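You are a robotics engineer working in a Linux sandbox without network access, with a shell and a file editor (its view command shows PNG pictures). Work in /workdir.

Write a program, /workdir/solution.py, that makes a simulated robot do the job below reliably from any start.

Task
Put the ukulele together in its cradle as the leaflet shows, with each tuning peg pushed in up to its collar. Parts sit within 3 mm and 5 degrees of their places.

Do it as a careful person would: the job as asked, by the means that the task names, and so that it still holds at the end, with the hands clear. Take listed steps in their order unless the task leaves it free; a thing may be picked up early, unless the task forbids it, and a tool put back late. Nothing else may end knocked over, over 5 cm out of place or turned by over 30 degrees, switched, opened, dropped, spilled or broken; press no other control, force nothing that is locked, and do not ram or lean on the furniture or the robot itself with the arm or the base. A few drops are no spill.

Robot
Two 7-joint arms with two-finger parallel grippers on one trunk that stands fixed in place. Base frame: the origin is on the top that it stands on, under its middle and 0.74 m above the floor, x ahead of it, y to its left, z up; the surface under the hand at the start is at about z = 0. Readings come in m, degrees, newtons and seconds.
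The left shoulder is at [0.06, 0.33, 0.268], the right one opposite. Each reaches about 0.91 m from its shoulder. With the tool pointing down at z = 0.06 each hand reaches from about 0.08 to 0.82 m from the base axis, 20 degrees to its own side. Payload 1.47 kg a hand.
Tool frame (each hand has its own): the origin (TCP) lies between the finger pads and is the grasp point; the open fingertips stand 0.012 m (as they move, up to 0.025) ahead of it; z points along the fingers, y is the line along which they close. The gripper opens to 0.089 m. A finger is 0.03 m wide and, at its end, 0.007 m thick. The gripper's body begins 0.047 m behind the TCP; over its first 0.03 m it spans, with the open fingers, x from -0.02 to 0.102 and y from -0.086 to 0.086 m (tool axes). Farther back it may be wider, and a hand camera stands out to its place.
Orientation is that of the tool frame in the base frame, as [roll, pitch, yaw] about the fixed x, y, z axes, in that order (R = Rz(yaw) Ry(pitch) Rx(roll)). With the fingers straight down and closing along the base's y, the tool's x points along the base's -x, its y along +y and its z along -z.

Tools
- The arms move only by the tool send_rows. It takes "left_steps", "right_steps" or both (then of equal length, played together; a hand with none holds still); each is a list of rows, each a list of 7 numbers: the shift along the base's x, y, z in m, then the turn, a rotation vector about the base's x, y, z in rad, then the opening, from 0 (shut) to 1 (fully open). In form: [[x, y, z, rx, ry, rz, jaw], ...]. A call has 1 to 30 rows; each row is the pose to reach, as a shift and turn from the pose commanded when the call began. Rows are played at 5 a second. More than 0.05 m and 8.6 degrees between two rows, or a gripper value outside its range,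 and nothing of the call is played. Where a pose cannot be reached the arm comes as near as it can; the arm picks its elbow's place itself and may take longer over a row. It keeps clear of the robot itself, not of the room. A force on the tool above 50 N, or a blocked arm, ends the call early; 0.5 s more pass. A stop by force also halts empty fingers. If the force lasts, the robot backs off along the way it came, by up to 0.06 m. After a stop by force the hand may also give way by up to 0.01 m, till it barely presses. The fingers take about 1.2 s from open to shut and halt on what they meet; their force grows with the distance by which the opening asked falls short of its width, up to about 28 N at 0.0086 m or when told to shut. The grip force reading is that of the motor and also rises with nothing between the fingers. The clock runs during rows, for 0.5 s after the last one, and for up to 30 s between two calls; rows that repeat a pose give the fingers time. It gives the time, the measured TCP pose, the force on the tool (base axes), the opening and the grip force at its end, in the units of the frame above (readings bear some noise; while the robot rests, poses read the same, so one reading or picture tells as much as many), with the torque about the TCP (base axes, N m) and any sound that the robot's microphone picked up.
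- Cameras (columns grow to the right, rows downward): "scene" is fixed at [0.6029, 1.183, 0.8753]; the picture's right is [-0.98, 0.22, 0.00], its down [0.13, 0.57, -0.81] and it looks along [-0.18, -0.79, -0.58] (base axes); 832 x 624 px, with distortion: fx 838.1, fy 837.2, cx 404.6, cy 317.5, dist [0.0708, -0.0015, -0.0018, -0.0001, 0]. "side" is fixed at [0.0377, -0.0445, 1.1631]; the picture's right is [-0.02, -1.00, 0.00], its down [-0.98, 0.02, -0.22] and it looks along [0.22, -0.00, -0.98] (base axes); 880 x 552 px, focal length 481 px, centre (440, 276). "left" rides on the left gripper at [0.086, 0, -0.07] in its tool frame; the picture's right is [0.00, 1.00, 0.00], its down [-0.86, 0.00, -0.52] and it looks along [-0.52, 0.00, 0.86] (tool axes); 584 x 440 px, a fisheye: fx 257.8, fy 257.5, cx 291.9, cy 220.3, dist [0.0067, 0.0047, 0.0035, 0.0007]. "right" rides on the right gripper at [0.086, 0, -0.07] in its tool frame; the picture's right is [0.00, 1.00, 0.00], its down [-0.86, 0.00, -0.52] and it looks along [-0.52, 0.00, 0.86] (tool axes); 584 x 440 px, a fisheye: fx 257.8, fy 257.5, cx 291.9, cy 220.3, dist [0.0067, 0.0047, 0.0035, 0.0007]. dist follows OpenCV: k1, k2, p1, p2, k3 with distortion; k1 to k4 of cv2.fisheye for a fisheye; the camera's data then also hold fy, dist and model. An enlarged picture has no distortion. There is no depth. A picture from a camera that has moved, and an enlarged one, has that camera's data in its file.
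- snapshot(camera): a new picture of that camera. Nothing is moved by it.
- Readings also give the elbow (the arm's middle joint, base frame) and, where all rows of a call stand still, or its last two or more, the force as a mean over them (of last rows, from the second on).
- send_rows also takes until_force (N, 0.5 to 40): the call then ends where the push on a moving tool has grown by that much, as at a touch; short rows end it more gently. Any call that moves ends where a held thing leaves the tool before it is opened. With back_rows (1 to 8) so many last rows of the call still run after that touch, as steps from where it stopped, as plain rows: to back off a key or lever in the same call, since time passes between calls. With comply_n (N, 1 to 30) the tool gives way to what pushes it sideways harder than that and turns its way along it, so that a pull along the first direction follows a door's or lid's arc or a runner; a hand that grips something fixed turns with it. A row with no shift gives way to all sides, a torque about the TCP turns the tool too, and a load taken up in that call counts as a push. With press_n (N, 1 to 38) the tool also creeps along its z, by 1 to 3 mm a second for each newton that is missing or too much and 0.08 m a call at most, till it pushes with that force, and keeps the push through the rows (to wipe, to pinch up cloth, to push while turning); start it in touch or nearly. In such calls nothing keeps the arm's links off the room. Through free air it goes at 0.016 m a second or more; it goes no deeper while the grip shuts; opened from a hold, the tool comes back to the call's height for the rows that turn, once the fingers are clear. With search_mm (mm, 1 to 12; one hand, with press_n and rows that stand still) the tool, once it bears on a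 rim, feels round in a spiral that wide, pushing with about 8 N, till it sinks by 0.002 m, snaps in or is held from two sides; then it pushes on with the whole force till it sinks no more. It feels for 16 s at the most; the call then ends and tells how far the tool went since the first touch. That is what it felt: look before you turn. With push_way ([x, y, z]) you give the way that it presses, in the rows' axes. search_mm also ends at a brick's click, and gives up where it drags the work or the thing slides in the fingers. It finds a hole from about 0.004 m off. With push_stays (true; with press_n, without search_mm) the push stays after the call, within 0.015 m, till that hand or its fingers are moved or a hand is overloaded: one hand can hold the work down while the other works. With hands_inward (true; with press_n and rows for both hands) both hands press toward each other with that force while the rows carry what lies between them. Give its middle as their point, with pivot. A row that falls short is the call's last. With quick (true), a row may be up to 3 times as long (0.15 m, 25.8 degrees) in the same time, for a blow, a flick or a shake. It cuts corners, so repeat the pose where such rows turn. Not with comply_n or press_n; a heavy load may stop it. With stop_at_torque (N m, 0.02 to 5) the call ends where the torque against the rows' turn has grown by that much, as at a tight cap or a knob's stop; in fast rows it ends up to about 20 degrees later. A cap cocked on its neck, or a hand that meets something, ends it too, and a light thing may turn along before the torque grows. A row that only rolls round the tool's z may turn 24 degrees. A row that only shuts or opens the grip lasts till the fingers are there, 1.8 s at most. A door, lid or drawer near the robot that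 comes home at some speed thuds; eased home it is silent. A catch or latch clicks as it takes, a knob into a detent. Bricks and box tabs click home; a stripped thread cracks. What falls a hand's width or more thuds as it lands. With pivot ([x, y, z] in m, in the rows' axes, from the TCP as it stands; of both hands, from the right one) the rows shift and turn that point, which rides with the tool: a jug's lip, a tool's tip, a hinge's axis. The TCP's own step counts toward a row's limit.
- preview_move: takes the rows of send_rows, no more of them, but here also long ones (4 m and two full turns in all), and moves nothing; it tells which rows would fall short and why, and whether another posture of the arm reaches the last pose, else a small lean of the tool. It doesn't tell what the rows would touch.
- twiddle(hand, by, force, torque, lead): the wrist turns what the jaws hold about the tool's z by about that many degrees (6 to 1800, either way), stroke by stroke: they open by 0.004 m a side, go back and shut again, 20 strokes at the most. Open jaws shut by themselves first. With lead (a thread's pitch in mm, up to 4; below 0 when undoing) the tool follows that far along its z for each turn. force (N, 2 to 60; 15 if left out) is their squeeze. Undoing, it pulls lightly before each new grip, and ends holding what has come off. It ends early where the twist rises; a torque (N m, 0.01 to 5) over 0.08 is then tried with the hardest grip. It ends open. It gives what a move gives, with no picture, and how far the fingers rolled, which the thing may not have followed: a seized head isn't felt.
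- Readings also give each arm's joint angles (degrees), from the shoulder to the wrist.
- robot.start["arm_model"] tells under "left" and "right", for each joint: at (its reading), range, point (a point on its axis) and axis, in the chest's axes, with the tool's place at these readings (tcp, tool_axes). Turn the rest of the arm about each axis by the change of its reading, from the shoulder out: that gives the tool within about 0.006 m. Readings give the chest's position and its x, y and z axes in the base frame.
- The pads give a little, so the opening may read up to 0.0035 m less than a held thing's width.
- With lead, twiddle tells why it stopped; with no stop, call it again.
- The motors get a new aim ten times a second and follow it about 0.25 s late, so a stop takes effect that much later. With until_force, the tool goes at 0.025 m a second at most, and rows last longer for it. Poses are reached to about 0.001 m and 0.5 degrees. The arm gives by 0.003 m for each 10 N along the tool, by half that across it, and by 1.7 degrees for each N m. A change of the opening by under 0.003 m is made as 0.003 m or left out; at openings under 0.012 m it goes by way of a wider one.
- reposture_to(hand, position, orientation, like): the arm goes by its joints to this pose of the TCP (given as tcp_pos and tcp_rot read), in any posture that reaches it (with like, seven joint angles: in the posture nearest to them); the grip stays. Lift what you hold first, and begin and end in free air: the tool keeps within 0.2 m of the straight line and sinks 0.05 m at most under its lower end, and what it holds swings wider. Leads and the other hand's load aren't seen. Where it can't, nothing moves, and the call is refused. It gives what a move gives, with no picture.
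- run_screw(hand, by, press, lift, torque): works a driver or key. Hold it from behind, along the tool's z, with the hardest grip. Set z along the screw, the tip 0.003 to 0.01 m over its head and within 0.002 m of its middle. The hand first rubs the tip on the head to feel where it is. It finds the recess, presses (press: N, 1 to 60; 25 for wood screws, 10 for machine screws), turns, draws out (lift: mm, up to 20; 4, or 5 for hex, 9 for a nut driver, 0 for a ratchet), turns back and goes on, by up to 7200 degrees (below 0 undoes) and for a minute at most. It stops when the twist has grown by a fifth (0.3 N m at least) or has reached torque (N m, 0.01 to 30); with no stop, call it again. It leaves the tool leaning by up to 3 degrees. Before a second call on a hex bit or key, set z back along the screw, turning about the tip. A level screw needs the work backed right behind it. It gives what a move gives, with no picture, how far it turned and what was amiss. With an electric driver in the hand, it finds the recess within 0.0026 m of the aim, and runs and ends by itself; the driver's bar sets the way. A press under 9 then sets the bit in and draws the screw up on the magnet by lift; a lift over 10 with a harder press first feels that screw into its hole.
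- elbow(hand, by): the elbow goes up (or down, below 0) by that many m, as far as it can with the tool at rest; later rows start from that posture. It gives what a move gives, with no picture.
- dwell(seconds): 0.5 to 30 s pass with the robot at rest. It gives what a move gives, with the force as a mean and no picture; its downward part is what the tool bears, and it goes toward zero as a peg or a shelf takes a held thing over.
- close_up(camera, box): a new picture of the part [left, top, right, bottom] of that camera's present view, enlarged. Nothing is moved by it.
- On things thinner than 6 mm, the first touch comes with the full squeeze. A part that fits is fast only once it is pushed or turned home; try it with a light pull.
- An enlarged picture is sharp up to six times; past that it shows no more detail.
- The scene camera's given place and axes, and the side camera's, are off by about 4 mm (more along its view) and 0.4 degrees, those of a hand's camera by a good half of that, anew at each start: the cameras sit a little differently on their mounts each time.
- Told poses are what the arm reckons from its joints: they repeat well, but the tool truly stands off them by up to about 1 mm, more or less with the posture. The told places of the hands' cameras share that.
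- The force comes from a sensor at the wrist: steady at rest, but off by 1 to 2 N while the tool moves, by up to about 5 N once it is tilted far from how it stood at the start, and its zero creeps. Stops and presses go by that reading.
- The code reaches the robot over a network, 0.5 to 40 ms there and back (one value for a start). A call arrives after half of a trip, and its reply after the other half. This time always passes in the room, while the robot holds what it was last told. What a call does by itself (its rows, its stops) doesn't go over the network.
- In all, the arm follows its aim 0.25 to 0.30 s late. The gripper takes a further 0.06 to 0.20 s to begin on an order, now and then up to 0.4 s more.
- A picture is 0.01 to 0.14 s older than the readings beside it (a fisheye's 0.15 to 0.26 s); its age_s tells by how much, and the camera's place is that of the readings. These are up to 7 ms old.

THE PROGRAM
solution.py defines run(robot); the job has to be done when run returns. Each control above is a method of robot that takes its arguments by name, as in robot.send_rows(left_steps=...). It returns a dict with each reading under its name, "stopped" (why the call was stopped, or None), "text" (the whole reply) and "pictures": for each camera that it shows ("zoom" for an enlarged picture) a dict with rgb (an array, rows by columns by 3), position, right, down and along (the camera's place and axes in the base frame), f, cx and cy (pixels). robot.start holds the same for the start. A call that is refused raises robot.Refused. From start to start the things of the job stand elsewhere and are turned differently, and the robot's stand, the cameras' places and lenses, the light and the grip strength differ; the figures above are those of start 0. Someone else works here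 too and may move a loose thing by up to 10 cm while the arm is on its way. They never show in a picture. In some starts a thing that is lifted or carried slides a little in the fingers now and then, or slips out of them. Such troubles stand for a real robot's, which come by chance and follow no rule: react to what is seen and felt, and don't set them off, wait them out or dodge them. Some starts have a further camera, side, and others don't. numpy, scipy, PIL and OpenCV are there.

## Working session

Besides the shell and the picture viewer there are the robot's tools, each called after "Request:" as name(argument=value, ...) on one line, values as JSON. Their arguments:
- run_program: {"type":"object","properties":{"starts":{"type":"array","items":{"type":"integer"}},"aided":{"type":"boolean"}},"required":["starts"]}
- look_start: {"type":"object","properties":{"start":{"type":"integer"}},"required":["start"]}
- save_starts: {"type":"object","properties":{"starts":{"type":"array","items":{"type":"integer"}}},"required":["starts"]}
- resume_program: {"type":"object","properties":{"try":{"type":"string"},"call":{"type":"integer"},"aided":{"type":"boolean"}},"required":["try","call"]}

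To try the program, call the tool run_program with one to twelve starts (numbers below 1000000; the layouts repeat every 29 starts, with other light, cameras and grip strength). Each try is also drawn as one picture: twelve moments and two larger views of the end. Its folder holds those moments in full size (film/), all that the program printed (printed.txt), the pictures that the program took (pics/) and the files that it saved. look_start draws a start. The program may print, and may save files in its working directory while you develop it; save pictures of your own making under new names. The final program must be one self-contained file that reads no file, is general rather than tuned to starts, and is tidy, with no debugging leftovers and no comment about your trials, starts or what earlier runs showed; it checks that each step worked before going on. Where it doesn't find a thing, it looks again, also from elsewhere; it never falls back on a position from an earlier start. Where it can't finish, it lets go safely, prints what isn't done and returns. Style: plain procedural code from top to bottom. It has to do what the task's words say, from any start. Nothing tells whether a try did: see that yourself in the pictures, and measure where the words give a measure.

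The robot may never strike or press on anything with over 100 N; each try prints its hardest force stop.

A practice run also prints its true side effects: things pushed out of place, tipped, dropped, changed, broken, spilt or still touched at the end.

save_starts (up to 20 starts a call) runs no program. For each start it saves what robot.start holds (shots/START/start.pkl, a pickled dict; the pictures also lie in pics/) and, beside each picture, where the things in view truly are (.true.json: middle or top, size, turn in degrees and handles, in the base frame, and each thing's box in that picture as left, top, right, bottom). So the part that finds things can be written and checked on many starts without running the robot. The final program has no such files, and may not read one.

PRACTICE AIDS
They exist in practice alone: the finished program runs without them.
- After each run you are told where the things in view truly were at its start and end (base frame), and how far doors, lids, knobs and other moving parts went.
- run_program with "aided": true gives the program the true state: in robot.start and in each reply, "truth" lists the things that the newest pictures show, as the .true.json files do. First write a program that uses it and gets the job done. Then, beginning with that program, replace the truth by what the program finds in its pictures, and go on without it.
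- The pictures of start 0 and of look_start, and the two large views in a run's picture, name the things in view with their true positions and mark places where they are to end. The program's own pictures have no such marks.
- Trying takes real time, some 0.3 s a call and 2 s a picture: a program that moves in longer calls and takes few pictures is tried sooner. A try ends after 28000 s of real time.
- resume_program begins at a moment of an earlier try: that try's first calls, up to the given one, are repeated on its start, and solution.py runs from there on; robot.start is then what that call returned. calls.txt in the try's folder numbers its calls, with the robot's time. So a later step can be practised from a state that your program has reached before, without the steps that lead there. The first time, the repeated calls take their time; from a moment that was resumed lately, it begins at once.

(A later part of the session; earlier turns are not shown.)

```bash
cd /workdir; cat src/k_fit.py src/m_run.py; cat dev/mock.py; cat dev/mk.sh dev/build.sh
```

```text
# ---------------------------------------------------------------- fitting a part

SEATED = 1.5
HEADSTOCK_WIDTH = 56.1
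LOOSE_HOST = spread((2.5, 2.5, 0.7), (0.2, 0.2, 0.5))
KNOWN_HOST = spread(0.2, 0.07)


def nearest_seat(thing, pose=None):
    """Of the like poses in which a part may be seated, the one that is turned least from a pose, by default its own."""
    return min((seat for _, seat in seats_of(thing)), key=lambda seat: gap(seat, thing.pose if pose is None else pose)[1])


def still_out(thing):
    """How far, in mm, the part has yet to go in at the joint that lags most."""
    return np.max((apply(nearest_seat(thing), thing.joints) - apply(thing.pose, thing.joints)) @ way_in(thing)) / MM


def started(thing):
    """Whether the part is in line with its seat and some way in."""
    aside = norm(np.cross(apply(nearest_seat(thing), thing.kind.middle) - centre_of(thing), way_in(thing))) / MM
    return aside < 4 and gap(nearest_seat(thing), thing.pose)[1] < 10 and -3 < still_out(thing) < thing.depth - 2.5


def tool_at(arm, out):
    """The pose of the tool that holds its load in line with the seat, so many mm out of it."""
    return shift(*-way_in(arm.load) * out * MM) @ nearest_seat(arm.load, arm.goal.pose) @ inv(arm.hold)


def note_pose(cell, thing, pose):
    """Give a thing a new pose; the parts fitted to it go along."""
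    for part in cell.things:
        if part.host is thing and part.fitted:
            note_pose(cell, part, pose @ inv(thing.pose) @ part.pose)
    thing.pose = pose


def sight_seat(cell, arms, thing):
    """Measure a part and what it goes into in the same pictures, from the working hand and the watching one."""
    arm, host, seat = arms[0], thing.host, nearest_seat(thing)
    around = (thing.joints[:, None] + np.array(corners(both(30), both(30), [0])) * MM).reshape(-1, 3)
    close = np.vstack([apply(thing.pose, around), apply(seat, around)])
    whole = np.vstack([close, apply(thing.pose, thing.kind.hull)])
    views = [picture(cell, each, points) for each in arms for points in ([close, whole] if thing.name == "neck" else [whole])]
    guesses = [guess_of(host.kind.model, host.pose, thing.host_doubt, shift(*apply(seat, thing.joints).mean(axis=0))),
               guess_in_hand(arm) if arm.load else guess_of(thing.kind.model, thing.pose, spread(2.5, 3))]
    seen_host, seen_part = refit(guesses, views, screens_for(cell, thing, host))
    dbg("sight", len(arms), (seen_host.score, seen_part.score), "host", step_between(seat, seen_host.pose @ inv(host.pose) @ seat) / spread(1, 1), "part", step_between(inv(arm.tool) @ thing.pose, inv(arm.tool) @ seen_part.pose) / spread(1, 1))
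    dbg_show("host", views, seen_host.model, seen_host.pose, screens_for(cell, thing, host))
    dbg_show("part", views, seen_part.model, seen_part.pose, screens_for(cell, thing, host))
    if seen_part.score < FAINT and not arm.load:
        miss(cell, thing, f"the {thing.name} is not at its seat")
    if seen_part.score < FAINT or (seen_host.score < FAINT and thing.name == "peg"):
        raise RuntimeError(f"the {thing.name} cannot be made out at its seat")
    if seen_host.score > FAINT:
        note_pose(cell, host, seen_host.pose)
    if seen_host.score > SURE and thing.name != "peg":
        thing.host_doubt = KNOWN_HOST
    thing.pose, arm.hold = seen_part.pose, inv(arm.tool) @ seen_part.pose


def bring_to_seat(cell, arm):
    """Carry the load to its seat, which is measured from the side first, since the load may hide it."""
    thing = arm.load
    step_aside(cell, arm, tool_at(arm, thing.depth + 8), arm.goal.joints)
    sight_seat(cell, [arm], thing)
    move(cell, arm, raised(arm, tool_at(arm, thing.depth + 8)))


def with_watcher(cell, arm, thing, posture):
    """The working hand, and the other one if it could be brought to watch the seat."""
    points = thing.kind.model.point
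    near = apply(nearest_seat(thing), thinned(points[cdist(points, thing.joints).min(axis=1) < 0.03], 0.005))
    watcher = other_arm(cell, arm)
    return [arm, watcher] if watch(cell, watcher, near - way_in(thing) * (thing.depth + 4) * MM, posture) else [arm]


def feel_about(cell, arm, radius):
    """Slide the load round in a spiral under a light push, so that it finds its way down."""
    turns = np.linspace(0, 6 * np.pi, 27)
    spiral = np.c_[np.cos(turns), np.sin(turns)] * np.linspace(0.3, radius, 27)[:, None] * MM
    send(cell, arm, np.pad(spiral, ((0, 3), (0, 4))), press_n=3, push_way=[0, 0, -1])


def lower_in(cell, arms, thing):
    """Lower the held part into its seat; where it catches, feel about, and failing that lift it and aim anew."""
    arm = arms[0]
    for trial in range(5):
        for out in 12, 4:
            move(cell, arm, tool_at(arm, thing.depth + out), 5)
            sight_seat(cell, arms, thing)
        glide(cell, arm, tool_at(arm, thing.depth + 2), 1)
        for out, enough in (thing.depth - 4.5, thing.depth - 2.3), (-3, thing.drop + SEATED):
            glide(cell, arm, tool_at(arm, out), 0.7, until_force=3 + trial)
            dbg("fed", still_out(thing), "of", thing.depth, step_between(nearest_seat(thing), thing.pose) / spread(1, 1))
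            if still_out(thing) > enough:
                feel_about(cell, arm, 1.2 + 0.3 * trial)
                dbg("felt", still_out(thing), arm.force)
            sight_seat(cell, arms, thing)
            dbg("seen", still_out(thing), step_between(nearest_seat(thing), thing.pose) / spread(1, 1))
            if still_out(thing) > enough:
                break
        else:
            return
        glide(cell, arm, shift_mm(z=thing.depth + 6 - still_out(thing)) @ arm.aim, 2)
    raise RuntimeError(f"the {thing.name} does not go in")


# ---------------------------------------------------------------- the pegs

@functools.lru_cache(maxsize=None)
def stances():
    """Poses of the tool, as (handicap, pose), whose shut fingers stand against the y-z plane from the side of +x."""
    options = []
    for heading, along, outward in itertools.product((0, 90, 180, 270), range(-60, 61, 15), (0, 16)):
        axes = turn("y", outward) @ turn("x", along) @ turn("z", heading) @ POINTING_DOWN @ shift_mm(z=8 - fingertip(0))
        fingers = apply(axes, gripper_model(0).skin) / MM
        options.append((abs(along) / 40 + outward / 14, shift_mm(-fingers[fingers[:, 2] < 4, 0].min()) @ axes))
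    return sorted(options, key=lambda option: option[0])


def stance(cell, arm, faces, beside, obstacles):
    """The best way to stand shut fingers against one of some faces, each given by a frame whose x points out of it.

    beside lists postures of the other arm. Gives (cost, joints above the place, face, tool pose).
    """
    best = np.inf, None, None, None
    for face, (handicap, against) in itertools.product(faces, stances()):
        pose, near = face @ against, face @ shift(0.007) @ against
        cost = handicap + 2 * (face is not faces[0]) + 0.7 * (gap(arm.tool, pose)[1] > 5) + 4 * balks_at(cell, arm, pose)
        strain, joints = best_posture(cell, arm, pose, beside=beside) if cost < best[0] else (np.inf, None)
        if cost + strain < best[0]:
            cost += crowding(cell, obstacles, shift(z=-0.004) @ near, 0, 0)
            above, lifted = best_posture(cell, arm, shift(z=0.07) @ near, joints, beside)
            if cost + max(strain, above) < best[0] and bend_between(joints, lifted) < 45:
                best = cost + max(strain, above), lifted, face, pose
    return best


def stand_against(cell, arm, peg, faces, beside):
    cost, joints, face, pose = stance(cell, arm, faces, beside, obstacles_near(cell, peg, nearest_seat(peg)))
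    if cost == np.inf:
        raise RuntimeError(f"the {arm.name} hand has no room at the headstock")
    dbg("stance", arm.name, cost, pstr(inv(face) @ pose), joints.round())
    near = shift(*face[:3, 0] * 0.007) @ pose
    set_jaw(cell, arm, 0)
    if max(gap(arm.tool, pose)) > 4:
        travel(cell, arm, shift(z=0.02) @ near, joints)
        move(cell, arm, near, 5)
    glide(cell, arm, pose, 1, until_force=4)


def far_faces(cell, peg):
    """Where a peg may be backed, the neck being in line with the body: on the peg opposite, else on the headstock."""
    face = final_pose(peg) @ shift_mm(HEADSTOCK_WIDTH)
    face[2, 3] = (peg.host.pose @ peg.seat)[2, 3]
    if any(other.fitted and other.seat[0, 3] == peg.seat[0, 3] for other in named(cell, "peg")):
        return [face @ shift(-peg.kind.hull[:, 0].min())]
    return [face @ shift_mm(y=y) for y in (0, -18, 18)]


def squeeze(cell, arm, peg, distance, most):
    """Push a peg in by a distance (mm), or till it is home, while the other hand holds its place against the push.

    The arms give way like springs, so both are steered by their readings and unwound together afterwards.
    """
    backer, push = other_arm(cell, arm), np.r_[way_in(peg), 0, 0, 0]
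    starts = aims = arm.aim, backer.aim
    rest, out, slack, sliding = arm.force, still_out(peg), 0, peg.hardest_push
    for _ in range(70):
        ahead, astray = step_between(starts[0], arm.tool), step_between(starts[1], backer.tool)
        closed, force = (ahead - astray) @ push / MM, (rest - arm.force) @ push[:3]
        slack = min(closed, 5) if force < 2 else slack
        sliding = max(sliding, force) if closed - slack < out - 1.5 else sliding
        peg.hardest_push = max(peg.hardest_push, force)
        dbg("squeeze", closed - slack, force, astray[:3] / MM)
        if closed - slack > distance or force > min(most, sliding + 6):
            break
        steps = 1.4 * MM * push - 0.6 * (ahead - closed * MM * push), -0.6 * MM * push - 0.6 * astray
        aims = list(map(nudged, aims, steps))
        if send(cell, arm, *[np.outer([0.5, 1], step) for step in steps]):
            aims = arm.tool, backer.tool
            break
    shares = np.minimum(np.arange(1, 13) / 10, 1)
    send(cell, arm, *[np.outer(shares, step_between(aim, each.tool)) for aim, each in zip(aims, (arm, backer))])
    dbg("unwound", arm.force, backer.force)


def start_peg(cell, arms, peg):
    """Push the held peg part of the way in; the fingers' grip is too weak for the rest."""
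    arm, backer = arms
    move(cell, arm, tool_at(arm, peg.depth + 8), 8)
    stand_against(cell, backer, peg, far_faces(cell, peg), [arm.joints, arm.goal.joints])
    sight_seat(cell, arms, peg)
    first_hold = arm.hold
    for _ in range(4):
        if not started(peg):
            move(cell, arm, tool_at(arm, peg.depth + 3), 3)
            sight_seat(cell, arms, peg)
            glide(cell, arm, tool_at(arm, peg.depth), 1)
        squeeze(cell, arm, peg, 7, 25)
        sight_seat(cell, arms, peg)
        dbg("seen", still_out(peg), step_between(nearest_seat(peg), peg.pose) / spread(1, 1))
        if still_out(peg) < 15 or gap(first_hold, arm.hold)[0] > 3:
            break
    if not started(peg):
        raise RuntimeError("the peg does not go in")


def press_home(cell, arms, peg):
    """Push a started peg home by the end of its button, between the shut fingers of both hands.

    Before they let go, the hands bring the neck back in line with the cradle.
    """
    (arm, backer), neck, push = arms, peg.host, np.r_[way_in(peg), 0, 0, 0]
    end = neck.pose @ peg.seat @ shift(peg.kind.hull[:, 0].min() - still_out(peg) * MM) @ turn("z", 180)
    stand_against(cell, arm, peg, [end], backer.joints)
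    stand_against(cell, backer, peg, far_faces(cell, peg), arm.joints)
    squeeze(cell, arm, peg, still_out(peg) + 3, 42)
    seat = neck.pose @ peg.seat
    views = [picture(cell, each, apply(seat, corners((-0.01, 0.07), both(0.04), [0]))) for each in arms]
    seen, = refit([guess_of(neck.kind.model, neck.pose, LOOSE_HOST, seat)], views, screens_for(cell, neck, peg))
    astray = np.clip(step_between(final_pose(peg), seen.pose @ peg.seat) @ push, *both(0.006)) * (seen.score > SURE)
    dbg("astray", seen.score, astray / MM)
    along, apart = np.r_[np.linspace(0, -astray, 5), np.full(6, -astray)], np.clip(np.arange(-5, 6), 0, 4) * 1.7 * MM
    send(cell, arm, np.outer(along - apart, push), np.outer(along + apart, push))
    note_pose(cell, neck, nudged(seen.pose, -astray * push))
    peg.pose = nearest_seat(peg)
    for each in arms:
        move(cell, each, shift(z=0.04) @ each.tool)


# ---------------------------------------------------------------- the job

# The steps of the leaflet: the part, what it goes into, its pose there, how deep it goes in,
# how far above its seat it is let go, and the points of it that are joined (mm).
STEPS = [
    ("brace", "body", shift_mm(-19.7, 0, 0) @ turn("z", 90), 13, 0, corners(both(60), [0], [-8])),
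    ("neck", "body", shift_mm(120.15, 0, 3.35), 36, 0, [(-8, 0, -39)]),
    ("soundboard", "body", shift_mm(0, 0, 3.3), 6.7, 0, corners((-80, 80), both(55), [0])),
    ("rosette", "soundboard", shift_mm(45.16, 0, 4), 8, 3.5, corners(both(16), both(16), [-8])),
    ("bridge", "soundboard", shift_mm(-51.65, 0, 9) @ turn("z", 90), 8.4, 0, corners(both(28), [0], [-9])),
    ("saddle", "bridge", shift_mm(0, 0, 10), 6, 0, corners(both(18), [0], [-8])),
    ("string guide", "neck", shift_mm(175.7, 0, 10) @ turn("z", 90), 6, 0, corners(both(16), [0], [-8])),
    ("fretboard", "neck", shift_mm(71, 0, 5.4), 5.8, 0, corners((-50.7, 57.6), [0], [-5.4])),
] + [("peg", "neck", shift_mm(x, 28.05 * side, -14.5) @ turn("z", -90 * side), 26.5, 0, [(24, 0, 0)])
     for side in both(1) for x in (216.4, 261.2)]


def new_cell(robot):
    """Everything that the program knows about the robot and the table."""
    arms = []
    for name in HANDS:
        model = robot.start["arm_model"][name]
        sign = np.sign(model["axis"][0][2])
        arms.append(Record(name=name, signs=np.array([sign, 1] * 3 + [sign]), limits=np.array(model["range"]),
                           shoulder=np.add(model["point"][0], robot.start["chest position"]),
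                           parked=np.array([-35 if name == "left" else 0, -22, 0, 90, 0, 112, 0.0]),
                           aim=np.eye(4), mount=np.eye(4), jaw=FULL_OPENING, load=None, table=None))
    things = [Record(name=name, kind=KINDS[name], pose=None, strayed=True, host=None, home=None)
              for name in ("leaflet", "body", "rack", "holder")]
    for name, host, seat, depth, drop, joints in STEPS:
        host = next(thing for thing in things if thing.name == host)
        things.append(Record(name=name, kind=KINDS[name], pose=None, strayed=True, host=host, seat=seat, depth=depth,
                             drop=drop, joints=np.array(joints) * MM, fitted=False, workers=arms, hardest_push=0))
    cell = Record(robot=robot, arms=arms, things=things, parts=[thing for thing in things if thing.host],
                  stand=stand_model(arms), views=[], balked=[], misses=[], chance=np.random.default_rng(0), last_flown=None,
                  near=np.array([-0.1, -0.55]), far=np.array([0.7, 0.7]))
    take_readings(cell, robot.start)
    return cell


def stand_clear(cell):
    """Put back what is held (but leave a peg that is started), and raise both arms."""
    for arm in sorted(cell.arms, key=lambda arm: (bool(arm.load), arm is not cell.last_flown)):
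        if arm.load and arm.load.name == "peg" and started(arm.load):
            release(cell, arm)
        if arm.load:
            glide(cell, arm, shift(*-way_in(arm.load) * 0.005) @ arm.aim, 3)
            set_down(cell, arm, arm.put_back)
        park(cell, arm)


def in_the_way(cell, part, neck):
    """Whether the neck, once fitted, would make a loose part hard to get at."""
    seated = apply(final_pose(neck), thinned(neck.kind.model.skin, 0.01))
    if part.strayed or cdist(seated[:, :2], apply(part.pose, part.kind.patch)[:, :2]).min() > 0.08:
        return False
    if way_out(final_pose(neck), part).any():
        return True
    lying, neck.pose = neck.pose, final_pose(neck)
    plan = plan_grip(cell, part)
    neck.pose = lying
    sooner = plan_grip(cell, part)
    dbg("in the way?", part.name, plan and plan.cost, sooner and sooner.cost)
    return bool(sooner) and (not plan or plan.cost > sooner.cost + 2.5)


def put_aside(cell, part):
    plan = pick_up(cell, part, seating_of(cell, part), aside=True)
    set_down(cell, plan.arm, plan.goal)


def fetch(cell, part):
    """Pick a part up in a grip that seats it, if need be by way of a free place on the table."""
    seating = seating_of(cell, part)
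    for _ in range(4):
        plan = pick_up(cell, part, seating)
        if plan.goal.seated:
            return plan
        set_down(cell, plan.arm, plan.goal)
    raise RuntimeError(f"no grip brings the {part.name} to its seat")


def is_home(part):
    return started(part) and still_out(part) < SEATED


def install(cell, part):
    """Do one step of the leaflet, or what is left of it, and see that it worked."""
    part.host_doubt = LOOSE_HOST
    if part.strayed:
        find_again(cell, part)
    if started(part):
        plan = vantage(cell, centre_of(part), part.workers)
        park(cell, other_arm(cell, plan.arm))
        set_jaw(cell, plan.arm, FULL_OPENING)
        travel(cell, plan.arm, hover_over(plan.tool), plan.joints)
        sight_seat(cell, with_watcher(cell, plan.arm, part, plan.joints), part)
    if not (started(part) if part.name == "peg" else is_home(part)):
        plan = fetch(cell, part)
        part.workers, arms = [plan.arm], [plan.arm, other_arm(cell, plan.arm)]
        bring_to_seat(cell, plan.arm)
        if part.name == "peg":
            start_peg(cell, arms, part)
        else:
            arms = with_watcher(cell, plan.arm, part, plan.goal.joints)
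            lower_in(cell, arms, part)
        release(cell, plan.arm)
        sight_seat(cell, arms, part)
    if part.name == "peg" and started(part) and not is_home(part):
        arms = [plan.arm, other_arm(cell, plan.arm)]
        press_home(cell, arms, part)
        sight_seat(cell, arms, part)
    dbg("RESULT", part.name, still_out(part), step_between(np.eye(4), inv(nearest_seat(part)) @ part.pose) / spread(1, 1))
    if not is_home(part):
        raise RuntimeError(f"the {part.name} is not home")
    part.fitted = True
    park(cell, other_arm(cell, plan.arm))


def review(cell, parts):
    """Look over some fitted parts; those that no longer show at their seats have to be seen to again."""
    views = circle_over(cell, cell.arms, np.vstack([apply(part.pose, part.kind.hull) for part in parts]))
    for part in parts:
        seen, = refit([guess_of(part.kind.model, part.pose, spread(1, 1))], views, screens_for(cell, part))
        dbg("review", part.name, seen.score, step_between(part.pose, seen.pose) / spread(1, 1))
        part.fitted = seen.score > FAINT + 0.1 and gap(seen.pose, part.pose)[0] < 4


def persevere(cell, action, *arguments):
    """Do something; after a trouble, put things in order and try again."""
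    cell.balked.clear()
    for attempt in range(7):
        try:
            if attempt:
                stand_clear(cell)
            return action(cell, *arguments)
        except (RuntimeError, cell.robot.Refused) as trouble:
            dbg("TROUBLE", trouble, "@", "/".join(frame.name for frame in __import__("traceback").extract_tb(trouble.__traceback__)[1:]))
            last_trouble = trouble
    raise RuntimeError(last_trouble)


def assemble(cell):
    """The leaflet's steps in two stages, the body and then the neck; each ends with a look at its small parts."""
    persevere(cell, survey)
    on_body, on_neck = cell.parts[3:6], [cell.parts[6], *cell.parts[8:]]
    for stage, groups in (cell.parts[:6], [on_body]), (cell.parts, [on_body, on_neck]):
        for _ in range(3):
            missing = [part for part in stage if not part.fitted]
            for part in missing:
                for later in cell.parts[2:] if part.name == "neck" else ():
                    if in_the_way(cell, later, part):
                        persevere(cell, put_aside, later)
                persevere(cell, install, part)
            for group in groups if len(missing) > 2 else ():
                persevere(cell, review, group)


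def run(robot):
    cell = new_cell(robot)
    try:
        assemble(cell)
        print("The ukulele is assembled.")
    except RuntimeError as trouble:
        print(f"Stopped, because {trouble}. Not fitted:", ", ".join(part.name for part in cell.parts if not part.fitted))
    try:
        stand_clear(cell)
    except (RuntimeError, robot.Refused) as trouble:
        print(f"The arms could not be parked, because {trouble}.")
        for arm in cell.arms:
            with contextlib.suppress(RuntimeError, robot.Refused):
                if arm.load:
                    glide(cell, arm, shift(z=-arm.tool[2, 3]) @ arm.tool, until_force=3)
                    release(cell, arm)
                move(cell, arm, raised(arm, arm.tool))
# kinematic stand-in for the robot, with perfect vision: checks planning on all layouts.  mock.py half [layouts] [-v]
from t7 import *
from tab import truth
for _f in sorted(glob.glob('/workdir/src/[e-z]*.py')): exec(compile(open(_f).read(),_f,'exec'))
import time,traceback
VERB='-v' in sys.argv
OUT=[]
def dbg(*a):
    t=' '.join(str(np.round(x,2).tolist()) if isinstance(x,(np.ndarray,float)) else str(x) for x in a)
    if VERB: print(t[:200])
    if a[0]=='plan' and len(a)>2 and not sys._getframe(2).f_locals['looked']: pass
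    elif a[0]=='plan' and len(a)>2: OUT.append(f"{a[1][:3]}:{a[2][0]}{'' if a[3] in (True,'seat') else '*'+str(a[3])[:1]}{a[4]:.0f}")
    elif a[0]=='stance' and a[2]>5: OUT.append(f'/{a[1][0]}{a[2]:.0f}')
    elif a[0] in ('TROUBLE','plan'): OUT.append("<"+t.replace("TROUBLE ","").replace("install/","").replace("fetch/","")+">")
def dbg_show(*a): pass
class Refused(Exception): pass
class Mock:
    Refused=Refused
    def __init__(s,n):
        s.start=pickle.load(open(f'/workdir/shots/{n}/start.pkl','rb'));s.r={k:v for k,v in s.start.items() if k.startswith(HANDS)};s.n=0;s.held={}
    def put(s,h,T,q):
        s.r[h+'_tcp_pos']=T[:3,3].tolist();s.r[h+'_tcp_rot']=Rotation.from_matrix(T[:3,:3]).as_euler('xyz',degrees=True);s.r[h+'_joint angles']=q
    def arm(s,h): return s.cell.arms[HANDS.index(h)]
    def dwell(s,**k): s.n+=1;return dict(s.r)
    def reposture_to(s,hand,position,orientation,like):
        s.n+=1;T=shift(*position);T[:3,:3]=Rotation.from_euler('xyz',orientation,degrees=True).as_matrix();s.put(hand,T,like);return dict(s.r)
    def send_rows(s,**k):
        s.n+=1;h='left' if 'left_steps' in k else 'right';a=s.arm(h);R=np.array(k[h+'_steps']);assert len(R)<=30
        d=np.diff(np.vstack([np.zeros(7),R]),axis=0);assert norm(d[:,:3]).max()<=.05 and norm(d[:,3:6]).max()<=8.6*DEG
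        T=a.aim;ld=a.load
        if ld is not None and 'until_force' in k:
            P=T@a.hold;S=min((p for _,p in seats_of(ld)),key=lambda p:gap(p,P)[1]);w=S[:3,0] if ld.name=='peg' else -UP;o=(P-S)[:3,3]@w
            if gap(S,P)[0]<15 and o>0: T=shift(*-w*o)@T
            T=shift(z=max(0,-apply(P,ld.kind.hull)[:,2].min()))@T
        J=postures(a,T,0.5);st=None
        if not len(J) or bend_between(a.joints,J).min()>100: st='mock: falls short'
        else: s.put(h,T,J[norm(J-a.joints).argmin()])
        s.r[h+'_opening']=R[-1,6]*.089 if R[-1,6]>0 else s.held.get(h,0)*1e-3
        if R[-1,6]>0: s.held.pop(h,None)
        return dict(s.r,stopped=st)
def true_pose(t):
    n=NAMES[t['name']];k=KINDS[n];yaw=t['yaw']+(90 if n in('brace','bridge','saddle','string guide','peg') else 0);R=turn('z',yaw)
    if n in('saddle','string guide','brace') and t['tilt']>60: R=R@turn('x',90)
    if n=='leaflet': return shift(*t['centre'][:2])@R@shift(0,-.0965)
    return shift(*t['centre'])@R@shift(*-k.middle)
def survey(cell):
    cell.robot.cell=cell;tr=truth(LAY);b=[t for t in tr if t['name']=='ukulele body'][0]['centre']
    sweep(cell)
    for t in tr:
        th=[x for x in cell.things if x.name==NAMES[t['name']] and x.pose is None]
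        if th: th[0].pose=true_pose(t)
    for x in cell.things:
        if x.name=='rack': x.pose=shift(b[0]+.035,b[1]-.54,.0045)
        if x.name=='holder': x.pose=shift(b[0]-.0855,b[1]-.2305,.012)@turn('z',-90)
        if x.name=='body': x.pose=x.home=shift(b[0],b[1],.06)@turn('z',-90)
    cell.things=[x for x in cell.things if x.pose is not None]
    for x in cell.things: x.strayed=False
    cell.near=np.array([-.06,b[1]-.755]);cell.far=np.array([b[0]+.45,b[1]+.47])
    g=np.array(corners(np.arange(-6,int(cell.far[0]*100))/100,np.arange(int(cell.near[1]*100),int(cell.far[1]*100))/100,[0]))
    occ=np.vstack([apply(p,thinned(m.skin,.008)) for m,p in screens_for(cell)]+[corners([b[0]+.155],np.arange(b[1]-.42,b[1]+.12,.005),[0])])
    from scipy.spatial import cKDTree
    cell.bare=g[(cKDTree(occ[:,:2]).query(g[:,:2])[0]>.008)&(cdist(g[:,:2],[(0,0),(.06,.33),(.06,-.33)]).min(1)>.065)]
    for a in cell.arms[::-1]: circle_over(cell,[a],apply(named(cell,'body')[0].pose,KINDS['body'].hull))
    circle_over(cell,cell.arms,apply(named(cell,'rack')[0].pose,KINDS['rack'].hull))
def picture(*a,**k): return None
def locate(*a,**k): pass
def clutter(*a): return 0
def refit(g,*a): return [altered(x,score=1) for x in g]
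def squeeze(cell,arm,peg,distance,most): glide(cell,arm,shift(*way_in(peg)*min(distance,still_out(peg))*MM)@arm.aim)
def sight_seat(*a,**k): pass
_set_jaw=set_jaw
def set_jaw(cell,arm,opening):
    f=sys._getframe(1).f_locals
    if opening==0 and 'width' in f: cell.robot.held[arm.name]=f['width']
    _set_jaw(cell,arm,opening)
if os.path.exists('/workdir/dev/mock_extra.py'): exec(open('/workdir/dev/mock_extra.py').read())
if __name__=='__main__':
  lays=[int(a) for a in sys.argv[2:] if a.isdigit()] or range(29)
  for LAY in lays[int(sys.argv[1])::2]:
    OUT.clear();t0=time.time();m=Mock(LAY)
    try: run(m)
    except Exception: print(traceback.format_exc()[-600:])
    print(LAY,f'{time.time()-t0:.0f}s',m.n,' '.join(k for k,_ in itertools.groupby(OUT))[:400],flush=True)
#!/bin/bash
cd /workdir/dev; (python3 mock.py 0 "$@" & python3 mock.py 1 "$@"; wait) > /workdir/tmp/mock.txt 2>&1; grep -vE "^The uku|^Stopped" /workdir/tmp/mock.txt | sort -n | cut -c1-230 | tail -40
#!/bin/bash
# build.sh [final]: concatenates src/ into solution.py; the dev build keeps dbg lines and adds the logger
cd /workdir
if [ "$1" = final ]; then cat src/*.py | grep -vE '^\s*dbg(_show)?\(' > solution.py; else cat src/*.py dev/logger.py > solution.py; fi
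python3 -m py_compile solution.py && rm -rf __pycache__ && wc -l solution.py
```

```bash
cd /workdir; cat src/a_base.py src/e_arm.py src/f_room.py src/g_move.py
```

```text
"""Assemble the ukulele kit in its cradle, in the order of the leaflet.

Parts are found in hand-camera pictures and located by fitting their edges.
Each one is gripped, measured again in the fingers together with its seat,
fed in under force control and checked afterwards.
Poses are 4x4 matrices in metres; the shapes of the parts are given in mm.
"""
import contextlib
import functools
import itertools
from types import SimpleNamespace as Record

import cv2
import numpy as np
from numpy.linalg import inv
from scipy.interpolate import CubicSpline
from scipy.linalg import block_diag
from scipy.optimize import least_squares
from scipy.sparse.csgraph import shortest_path
from scipy.spatial import ConvexHull
from scipy.spatial.distance import cdist
from scipy.spatial.transform import Rotation

MM = 0.001
DEG = np.pi / 180
UP = np.array([0.0, 0.0, 1.0])
HANDS = ("left", "right")
PLANES = {"x": (1, 2), "y": (2, 0), "z": (0, 1)}


# ---------------------------------------------------------------- poses

def shift(x=0.0, y=0.0, z=0.0):
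    pose = np.eye(4)
    pose[:3, 3] = x, y, z
    return pose


def shift_mm(x=0.0, y=0.0, z=0.0):
    return shift(x * MM, y * MM, z * MM)


def turn(axis, degrees):
    pose = np.eye(4)
    i, j = PLANES[axis]
    pose[i, i] = pose[j, j] = np.cos(degrees * DEG)
    pose[j, i] = np.sin(degrees * DEG)
    pose[i, j] = -pose[j, i]
    return pose


def apply(pose, points):
    return np.asarray(points, float) @ pose[:3, :3].T + pose[:3, 3]


def norm(vectors):
    return np.linalg.norm(vectors, axis=-1)


def unit(vectors):
    return np.asarray(vectors, float) / (norm(vectors)[..., None] + 1e-12)


def nudged(pose, step):
    """The pose after a shift and a turn about its own origin, in base axes."""
    new = pose.copy()
    new[:3, :3] = Rotation.from_rotvec(step[3:]).as_matrix() @ pose[:3, :3]
    new[:3, 3] += step[:3]
    return new


def step_between(start, end):
    """The shift and rotation vector that nudge start to end."""
    spin = Rotation.from_matrix(end[:3, :3] @ start[:3, :3].T).as_rotvec()
    return np.concatenate([end[:3, 3] - start[:3, 3], spin])


def gap(start, end):
    """Distance in mm and angle in degrees between two poses."""
    step = step_between(start, end)
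    return norm(step[:3]) / MM, norm(step[3:]) / DEG


def cheapest(options):
    return min(options, key=lambda option: option[0])


def spread(mm, degrees):
    """Standard deviations of a pose; each argument is one number or three."""
    return np.concatenate([np.ones(3) * mm * MM, np.ones(3) * degrees * DEG])


# ---------------------------------------------------------------- the arms

UPPER_ARM = np.array([0.0525, 0.0, 0.293])
FOREARM = np.array([-0.0775, 0.0, 0.3425])
WRIST_TO_TOOL = np.array([-0.076, 0.0, 0.247])
JOINT_MARGINS = np.array([12, 4, 12, 4, 15, 4, 8])
FULL_OPENING = 89.0
POINTING_DOWN = np.diag([-1.0, 1.0, -1.0, 1.0])


def spins(axis, angles):
    """Rotation matrices about one axis, for many angles in rad."""
    matrices, (i, j) = np.tile(np.eye(3), (len(angles), 1, 1)), PLANES[axis]
    matrices[:, i, i] = matrices[:, j, j] = np.cos(angles)
    matrices[:, j, i] = np.sin(angles)
    matrices[:, i, j] = -matrices[:, j, i]
    return matrices


def wrapped(angles):
    return (angles + np.pi) % (2 * np.pi) - np.pi


def link_frames(arm, joints):
    """The axes and the origins of shoulder, forearm, wrist, hand and tool."""
    q = (np.atleast_2d(joints) * arm.signs * DEG).T
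    shoulder = spins("z", q[0]) @ spins("y", q[1])
    upper = shoulder @ spins("z", q[2])
    fore = upper @ spins("y", q[3])
    rolled = fore @ spins("z", q[4])
    hand = rolled @ spins("y", q[5])
    elbow = arm.shoulder + upper @ UPPER_ARM
    wrist = elbow + fore @ FOREARM
    return ((shoulder, fore, rolled, hand, hand @ spins("z", q[6] + np.pi)),
            (arm.shoulder[None], elbow, wrist, wrist, wrist + hand @ WRIST_TO_TOOL))


def tool_for(arm, joints):
    axes, places = link_frames(arm, joints)
    return np.r_[np.c_[axes[-1][0], places[-1][0]], [[0, 0, 0, 1]]]


def postures(arm, pose, spacing):
    """Sets of joint angles, in degrees, that put the tool at the pose."""
    q7 = np.arange(-172, 173, spacing) * DEG
    hand = pose[:3, :3] @ spins("z", -q7 - np.pi)
    reach = (pose[:3, 3] - arm.shoulder) @ hand - WRIST_TO_TOOL
    cosine = (norm(reach) ** 2 - UPPER_ARM @ UPPER_ARM - FOREARM @ FOREARM) / (2 * norm(UPPER_ARM) * norm(FOREARM))
    q4 = np.arccos(np.clip(cosine, -1, 1)) + np.arccos(unit(UPPER_ARM) @ unit(FOREARM))
    span = spins("y", -q4) @ UPPER_ARM + FOREARM
    sine = -reach[:, 1] / span[:, 0]
    keep = np.flatnonzero((np.abs(cosine) < 0.96) & (np.abs(sine) < 1))
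    if not len(keep):
        return np.zeros((0, 7))
    q5 = np.concatenate([np.arcsin(sine[keep]), np.pi - np.arcsin(sine[keep])])
    q4, q7, hand, reach, span = (value[np.tile(keep, 2)] for value in (q4, q7, hand, reach, span))
    q6 = np.arctan2(span[:, 0] * np.cos(q5), span[:, 2]) - np.arctan2(reach[:, 0], reach[:, 2])
    upper = hand @ spins("y", -q6) @ spins("z", -q5) @ spins("y", -q4)
    q1 = np.arctan2(upper[:, 1, 2], upper[:, 0, 2])
    q2 = np.arccos(np.clip(upper[:, 2, 2], -1, 1))
    q3 = np.arctan2(upper[:, 2, 1], -upper[:, 2, 0])
    joints = np.vstack([np.c_[q1, q2, q3, q4, q5, q6, q7], np.c_[q1 + np.pi, -q2, q3 + np.pi, q4, q5, q6, q7]])
    joints = wrapped(joints * arm.signs) / DEG
    return joints[np.all((joints > arm.limits[:, 0] + JOINT_MARGINS) & (joints < arm.limits[:, 1] - JOINT_MARGINS), axis=1)]


# ---------------------------------------------------------------- keeping clear

SAFE_HEIGHT = 0.105
# Balls (x, y, z, radius) that cover shoulder, forearm, wrist and hand of the right arm; the left is its mirror image.
LINK_BALLS = [np.array(balls) * MM for balls in (
    [(0, 0, 0, 60), (0, 80, 0, 62), (0, 65, 90, 58), (0, 0, 130, 55), (0, 0, 210, 60)],
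    [(0, 0, 0, 58), (0, -80, 0, 55), (-78, -70, 70, 55), (-78, 0, 80, 52), (-78, 0, 140, 50), (-78, 0, 200, 48)],
    [(0, -50, -85, 42), (0, -60, 0, 48), (0, 0, 0, 50)],
    [(-76, 0, -23, 50), (-76, 0, 37, 48), (-76, 0, 87, 48), (-76, 0, 127, 50)])]


def fingertip(opening):
    """How far the fingertips stand ahead of the TCP, in mm; the fingers swing on links."""
    return np.sqrt(55 ** 2 - (opening / 2 - 9.035) ** 2) - 30.04


@functools.lru_cache(maxsize=None)
def gripper_model(width, spare=0.0, margin=0.0):
    """The gripper in its tool frame, with the room its fingers sweep as they open from width by spare mm a side."""
    tip = max(fingertip(width), fingertip(width + 2 * spare)) + margin
    root, inner, outer = fingertip(width + 2 * spare) - 38, width / 2 - margin, width / 2 + spare + margin
    pieces = [solid(corners(both(15 + margin), (side * inner, side * (outer + 7)), (root, tip))
                    + corners(both(9 + margin), [side * (outer + 13)], (root, tip - 19)), False) for side in both(1)]
    pieces += [solid(corners(both(19), (side * inner, side * (outer + 17)), [root])
                     + corners(both(19), [side * (outer + 42)], (root - 23, -77))
                     + corners(both(19), [0], (-62, -77)), False) for side in both(1)]
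    pieces += [solid(corners(both(20), both(47), [-47]) + corners(both(38), both(50), (-110, -150)), False),
               block((0, 104), both(16), (-125, -53), False), block((-55, 0), both(16), (-110, -72), False)]
    return model_of(pieces)


def stand_model(arms):
    """What is fixed of the robot: the camera pole with its foot and clamp, and the pedestals of the arms."""
    pieces = [turned([(53, 0), (53, 45), (40, 85)], drawn=False), block((-80, 72), both(28), (85, 122), False),
              solid(circle(18, (0, 0, 120)) + circle(18, (-180, 0, 760)), False)]
    return model_of(pieces + [turned([(74, -5), (74, 270)], arm.shoulder * [1, 1, 0] / MM, drawn=False) for arm in arms])


def distance_to(model, points):
    """How far points in a model's frame lie outside its solids (a little less than the true distance)."""
    listed = points.reshape(-1, 3).T
    distances = [(planes[:, :3] @ listed + planes[:, 3:]).max(axis=0) for planes in model.solids]
    return np.min(distances, axis=0).reshape(points.shape[:-1])


def outside_box(kind, pose, points):
    planes = kind.model.box @ inv(pose)
    return (planes[:, :3] @ points.reshape(-1, 3).T + planes[:, 3:]).max(axis=0).reshape(points.shape[:-1])


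def hand_balls(arm):
    """Balls (centre and radius, in the tool frame) that cover the gripper and its load."""
    half = arm.opening / 2
    balls = [(85, 0, -75, 25), (50, 0, -100, 25), (-35, 0, -90, 25), (0, 0, -75, 45)]
    balls += [ball for side in both(1) for ball in ((0, side * (half + 16), -52, 30), (0, side * (half + 4), 0, 22))]
    balls = np.array(balls) * MM
    if arm.load:
        points = apply(arm.hold, thinned(arm.load.kind.model.skin, 20 * MM))
        balls = np.vstack([balls, np.c_[points, np.full(len(points), 12 * MM)]])
    return balls


def all_balls(arm, joints, hand):
    """Centres, for each set of joints, and radii of the balls that cover the arm's links, then of the hand's."""
    groups = zip([*LINK_BALLS, hand], *link_frames(arm, joints))
    centres = [balls[:, :3] * [1, arm.signs[0], 1] @ turning.transpose(0, 2, 1) + place[:, None] for balls, turning, place in groups]
    return np.concatenate(centres, axis=1), np.vstack([*LINK_BALLS, hand])[:, 3]


def other_arm(cell, arm):
    return cell.arms[arm is cell.arms[0]]


def room_in_walls(cell, centres, radii, aloft):
    """How far balls are from the walls, the leaflet and the things on the table."""
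    gaps = [centres[..., 2] - (0.065 if aloft else 0.025), cell.far[0] - centres[..., 0], centres[..., 1] - cell.near[1]]
    gaps += [distance_to(thing.kind.model, apply(inv(thing.pose), centres)) for thing in named(cell, "leaflet")]
    gaps += [outside_box(thing.kind, thing.pose, centres) - 0.01 for thing in named(cell, "body") + named(cell, "neck")]
    return (np.min(gaps, axis=0) - radii).min(axis=1)


def room(cell, arm, joints, beside, aloft=False):
    """The clearance of the arm for each set of joints: from the robot itself, and from the room.

    beside lists postures of the other arm. Fingers and load count only where they have to stay aloft.
    """
    other, links = other_arm(cell, arm), slice(None if aloft else sum(map(len, LINK_BALLS)))
    centres, radii = all_balls(arm, joints, hand_balls(arm)[:None if aloft else 4])
    theirs, their_radii = all_balls(other, beside, hand_balls(other))
    apart = cdist(theirs.reshape(-1, 3), centres.reshape(-1, 3)) - np.tile(their_radii, len(theirs))[:, None]
    robot = np.minimum(apart.min(axis=0).reshape(len(centres), -1) - 0.02, distance_to(cell.stand, centres))
    robot[:, :5] = 1
    robot[:, 11:] = np.minimum(robot[:, 11:], (norm(centres[:, 11:, None] - centres[:, None, :5]) - radii[:5]).min(axis=2))
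    return np.array([(robot - radii).min(axis=1), room_in_walls(cell, centres[:, links], radii[links], aloft)])


def room_aloft(cell, arm, joints):
    return room(cell, arm, joints, other_arm(cell, arm).joints, True).min(axis=0)


def bend_between(first, second):
    """How different two postures are, in degrees; near the upright, only the sum of joints 1 and 3 counts."""
    change = np.asarray(second) - first
    return norm(np.stack([change[..., 0] + change[..., 2], norm(change * [0.3, 1, 0.3, 1, 1, 1, 1])], axis=-1))


def best_posture(cell, arm, pose, like=None, beside=None, spacing=4):
    """The joint angles that reach the pose most comfortably, as (cost, joints); the cost is infinite if none do."""
    joints = postures(arm, pose, spacing)
    if not len(joints):
        return np.inf, None
    other = other_arm(cell, arm)
    robot, walls = room(cell, arm, joints, beside if beside is not None else other.joints if other.load else other.parked)
    # With its forearm rolled over, the arm swings its elbow out by itself, so it needs room for that.
    for rolled in joints[:, 4] > 125, joints[:, 4] < -125:
        walls[rolled] = walls[rolled].min(initial=1)
    clear = np.minimum(robot, walls)
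    cost = np.abs(joints[:, [2, 4]]).sum(axis=1) / 120 + np.maximum(0, joints[:, 3] - 125) / 25
    cost += 3 * (np.abs(joints[:, 4]) > 100) + np.maximum(0, np.abs(joints[:, [2, 6]]) - [50, 145]).sum(axis=1) / 30
    cost += np.where(clear < 0.002, np.inf, np.maximum(0, 1.7 - clear / 0.025) ** 2)
    best = np.argmin(cost if like is None else cost + bend_between(like, joints) / 20)
    return cost[best], joints[best]


def way_cost(cell, arm, start, end):
    """What it costs to go straight from one set of joint angles to another; infinite if the way is not clear."""
    clear = room_aloft(cell, arm, np.linspace(start, end, 4 + int(np.abs(end - start).max() / 5)))
    if clear.min() < min(0.015, clear[0] - 0.003, clear[-1] - 0.003):
        return np.inf
    return 1 + np.abs(end - start).max() / 180 + 60 * max(0, min(0.04, clear[0], clear[-1]) - clear.min())


# ---------------------------------------------------------------- moving and looking

CAMERA_AXES = np.array([[0, 1, 0], [-0.856, 0, -0.517], [-0.517, 0, 0.856]])
CAMERA_PLACE = np.array([0.086, 0.0, -0.07])
WIDE_BOX = [157, 0, 427, 270]
# How far off and how high above the work a watching hand may stand, and how far it then leans.
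WATCH_POSTS = [(0.1, 0.08, 25), (0.14, 0.08, 35), (0.12, 0.13, 20), (0.18, 0.12, 35), (0.12, 0.22, 5), (0.2, 0.22, 20)]


def take_readings(cell, reply):
    for arm in cell.arms:
        arm.tool = shift(*reply[arm.name + "_tcp_pos"])
        arm.tool[:3, :3] = Rotation.from_euler("xyz", reply[arm.name + "_tcp_rot"], degrees=True).as_matrix()
        arm.joints = np.array(reply[arm.name + "_joint angles"], float)
        arm.force = np.array(reply[arm.name + "_wrist_force"], float)
        arm.opening = reply[arm.name + "_opening"] / MM
        # The joints move in small steps, so the readings scatter about the pose that was commanded.
        scatter = np.clip(0.75 * step_between(arm.tool, arm.aim), *both(spread(0.5, 0.15)))
        arm.aim = nudged(arm.tool, scatter)
    for arm in cell.arms:
        if arm.load:
            arm.load.pose = arm.tool @ arm.hold
            if arm.opening < arm.least_opening:
                lost, arm.load = arm.load, None
                lost.strayed = True
                raise RuntimeError(f"the {lost.name} slipped out of the fingers")
    return reply.get("stopped")


def send(cell, arm, steps, other_steps=None, **options):
    """Play steps, each a shift and turn from the commanded pose; tells why they were stopped, if they were."""
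    for each, its_steps in (arm, steps), (other_arm(cell, arm), other_steps):
        if its_steps is not None:
            options[each.name + "_steps"] = [[*map(float, step), float(each.jaw / FULL_OPENING)] for step in its_steps]
            each.aim = nudged(each.aim, its_steps[-1])
    return take_readings(cell, cell.robot.send_rows(**options))


def glide(cell, arm, pose, pace=25.0, **options):
    """Move straight to a pose, by pace mm a row."""
    distance, angle = gap(arm.aim, pose)
    count = int(np.clip(np.ceil(max(distance / pace, angle / 6)), 1, 28))
    shares = np.minimum(np.arange(1, count + 3) / count, 1)
    return send(cell, arm, np.outer(shares, step_between(arm.aim, pose)), **options)


def balk(cell, arm, pose, message):
    """Give up the present attempt, and keep later plans away from this pose of the tool."""
    cell.balked.append((arm, shift(z=-0.04) @ pose, (100, 35)))
    raise RuntimeError(f"the {arm.name} arm {message}")


def balks_at(cell, arm, tool):
    return sum(hand is arm and np.all(np.less(gap(tool, pose), extent)) for hand, pose, extent in cell.balked)


def move(cell, arm, pose, pace=25.0):
    stopped = glide(cell, arm, pose, pace)
    if stopped or max(gap(arm.tool, pose)) > 4:
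        balk(cell, arm, pose, f"did not arrive: {stopped}")


def set_jaw(cell, arm, opening):
    arm.jaw = min(opening, FULL_OPENING)
    send(cell, arm, np.zeros((3, 6)))


def raised(arm, pose):
    """The pose lifted until hand and load pass over all that lies on the table."""
    balls = hand_balls(arm)
    return shift(z=max(0, SAFE_HEIGHT - np.min(apply(pose, balls[:, :3])[:, 2] - balls[:, 3]))) @ pose


def looking(x, y, z, heading, lean=0):
    """The tool pointing down at a place, with its camera looking toward the heading."""
    return shift(x, y, z) @ turn("z", heading) @ turn("y", -lean) @ POINTING_DOWN


def route(cell, arm, goal):
    """The sets of joint angles by way of which the arm reaches the goal in the clear."""
    if way_cost(cell, arm, arm.joints, goal) < 3:
        return [goal]
    for count in 2, 6, 12:
        stops, size = [arm.joints, goal, arm.parked], (30 * count, 7)
        for end in arm.joints, goal:
            around = np.clip(cell.chance.normal(end, 8 + count, size), *(arm.limits.T - np.array(both(JOINT_MARGINS))))
            stops += list(around[np.argsort(-room_aloft(cell, arm, around))[:count]])
        ends = np.where(cell.chance.random(size) < cell.chance.random((size[0], 1)), arm.joints, goal)
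        between = ends + (arm.parked - ends) * np.clip(cell.chance.uniform(-0.5, 1.3, size), 0, 1)
        stops += list(between[room_aloft(cell, arm, between) > 0.03][:5 * count])
        costs = np.zeros((len(stops), len(stops)))
        for i, j in itertools.combinations(range(len(stops)), 2):
            costs[i, j] = way_cost(cell, arm, stops[i], stops[j])
        following = shortest_path(costs, directed=False, indices=1, return_predecessors=True)[1]
        way = [following[0]]
        while way[-1] > 1:
            way.append(following[way[-1]])
        if way[-1] == 1:
            return [stops[i] for i in way]
    balk(cell, arm, tool_for(arm, goal), "has no clear way")


def swing(cell, arm, goal, halvings=3):
    """Go straight to a set of joint angles, in legs that are short enough for reposture_to."""
    pose, places = tool_for(arm, goal), link_frames(arm, np.linspace(arm.joints, goal, 20))[1][-1]
    strays = norm(places - np.linspace(places[0], places[-1], 20)).max()
    if strays < 0.15 and places[[0, -1], 2].min() - places[:, 2].min() < 0.035:
        angles = Rotation.from_matrix(pose[:3, :3]).as_euler("xyz", degrees=True)
        with contextlib.suppress(cell.robot.Refused):
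            reply = cell.robot.reposture_to(hand=arm.name, position=places[-1].tolist(),
                                            orientation=angles.tolist(), like=goal.tolist())
            arm.aim = pose
            if take_readings(cell, reply):
                raise RuntimeError(f"the {arm.name} arm was stopped on its way")
            return
    if not halvings:
        return move(cell, arm, pose)
    swing(cell, arm, (arm.joints + goal) / 2, halvings - 1)
    swing(cell, arm, goal, halvings - 1)


def fly(cell, arm, goal):
    """Go to a set of joint angles, over the top of everything on the table."""
    if gap(arm.tool, raised(arm, arm.tool))[0] > 3:
        glide(cell, arm, raised(arm, arm.tool))
    if gap(arm.tool, raised(arm, arm.tool))[0] > 50:
        balk(cell, arm, arm.tool, "cannot rise")
    for stop in route(cell, arm, goal):
        cell.last_flown = arm
        swing(cell, arm, stop)
    take_readings(cell, cell.robot.dwell(seconds=0.5))


def travel(cell, arm, pose, like=None):
    """Take the tool to a pose, coming from above."""
    comfort, joints = best_posture(cell, arm, raised(arm, pose), like, other_arm(cell, arm).joints, 0.5)
    if comfort == np.inf:
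        balk(cell, arm, pose, "cannot reach")
    if np.abs(joints - arm.joints).max() > 35 or norm((pose - arm.tool)[:2, 3]) > 0.04:
        fly(cell, arm, joints)
    move(cell, arm, pose)


def park(cell, arm):
    """Raise an arm out of the other's way."""
    if np.abs(arm.joints - arm.parked).max() > 5:
        fly(cell, arm, arm.parked)
    if arm.jaw < FULL_OPENING and not arm.load:
        set_jaw(cell, arm, FULL_OPENING)


def watch(cell, arm, points, working):
    """Put a free hand where its camera sees the points across the other hand's line of sight; tells if it could.

    working is the posture toward which the other arm is going to move meanwhile.
    """
    worker, middle, options = other_arm(cell, arm), points.mean(axis=0), []
    screens = [(gripper_model(round(worker.opening), 0, 2), worker.tool), *screens_for(cell, worker.load)]
    for heading, (distance, height, lean) in itertools.product(range(0, 360, 20), WATCH_POSTS):
        pose = shift(*middle) @ turn("z", heading) @ looking(-distance, 0, height, 0, lean)
        cost, joints = best_posture(cell, arm, pose, beside=[worker.joints, working])
        if cost < 4 and room(cell, arm, joints, [worker.joints, working], True).min() > 0.02:
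            hidden = hidden_by(screens, apply(pose, CAMERA_PLACE), points).mean()
            aslant = abs(unit(pose[:2, 0]) @ worker.tool[:2, 0] + 0.3)
            options.append((cost / 3 + 5 * (hidden + distance + height) + aslant, joints))
    for _, joints in sorted(options, key=lambda option: option[0]):
        if way_cost(cell, arm, arm.joints, joints) < 3:
            fly(cell, arm, joints)
            return True
    return False


def picture(cell, arm, points=None):
    """An undistorted view from a hand's camera: a wide one, or one enlarged to hold the points."""
    box = WIDE_BOX
    if points is not None:
        rays = unit((apply(inv(arm.tool), points) - CAMERA_PLACE) @ CAMERA_AXES.T)
        spots = [292, 220] + 258 * np.arccos(rays[:, 2:]) * unit(rays[:, :2])
        low, high = np.clip([spots.min(axis=0), spots.max(axis=0)], [110, 0], [474, 370])
        half = np.clip(np.max(high - low) / 2 + 14, 45, 165)
        middle = np.clip((low + high) / 2, half, np.subtract([584, 440], half + 0.01))
        box = [*map(float, middle - half), *map(float, middle + half)]
    shot = cell.robot.close_up(camera=arm.name, box=box)["pictures"]["zoom"]
    told = shift(*shot["position"])
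    told[:3, :3] = Rotation.from_matrix(np.c_[shot["right"], shot["down"], shot["along"]]).as_matrix()
    image = cv2.GaussianBlur(np.asarray(shot["rgb"], np.float32), (0, 0), 0.7)
    if points is None:
        arm.table = table_tint(image)
    return Record(arm=arm, told=told, pose=told @ arm.mount, f=shot["f"], centre=np.array([shot["cx"], shot["cy"]]) - 0.5,
                  image=image, table=arm.table, grain=4.0, open=np.ones(image.shape[:2], np.float32), fields={},
                  screens=[(gripper_model(round(each.opening), 0, 2), each.tool) for each in cell.arms])
```

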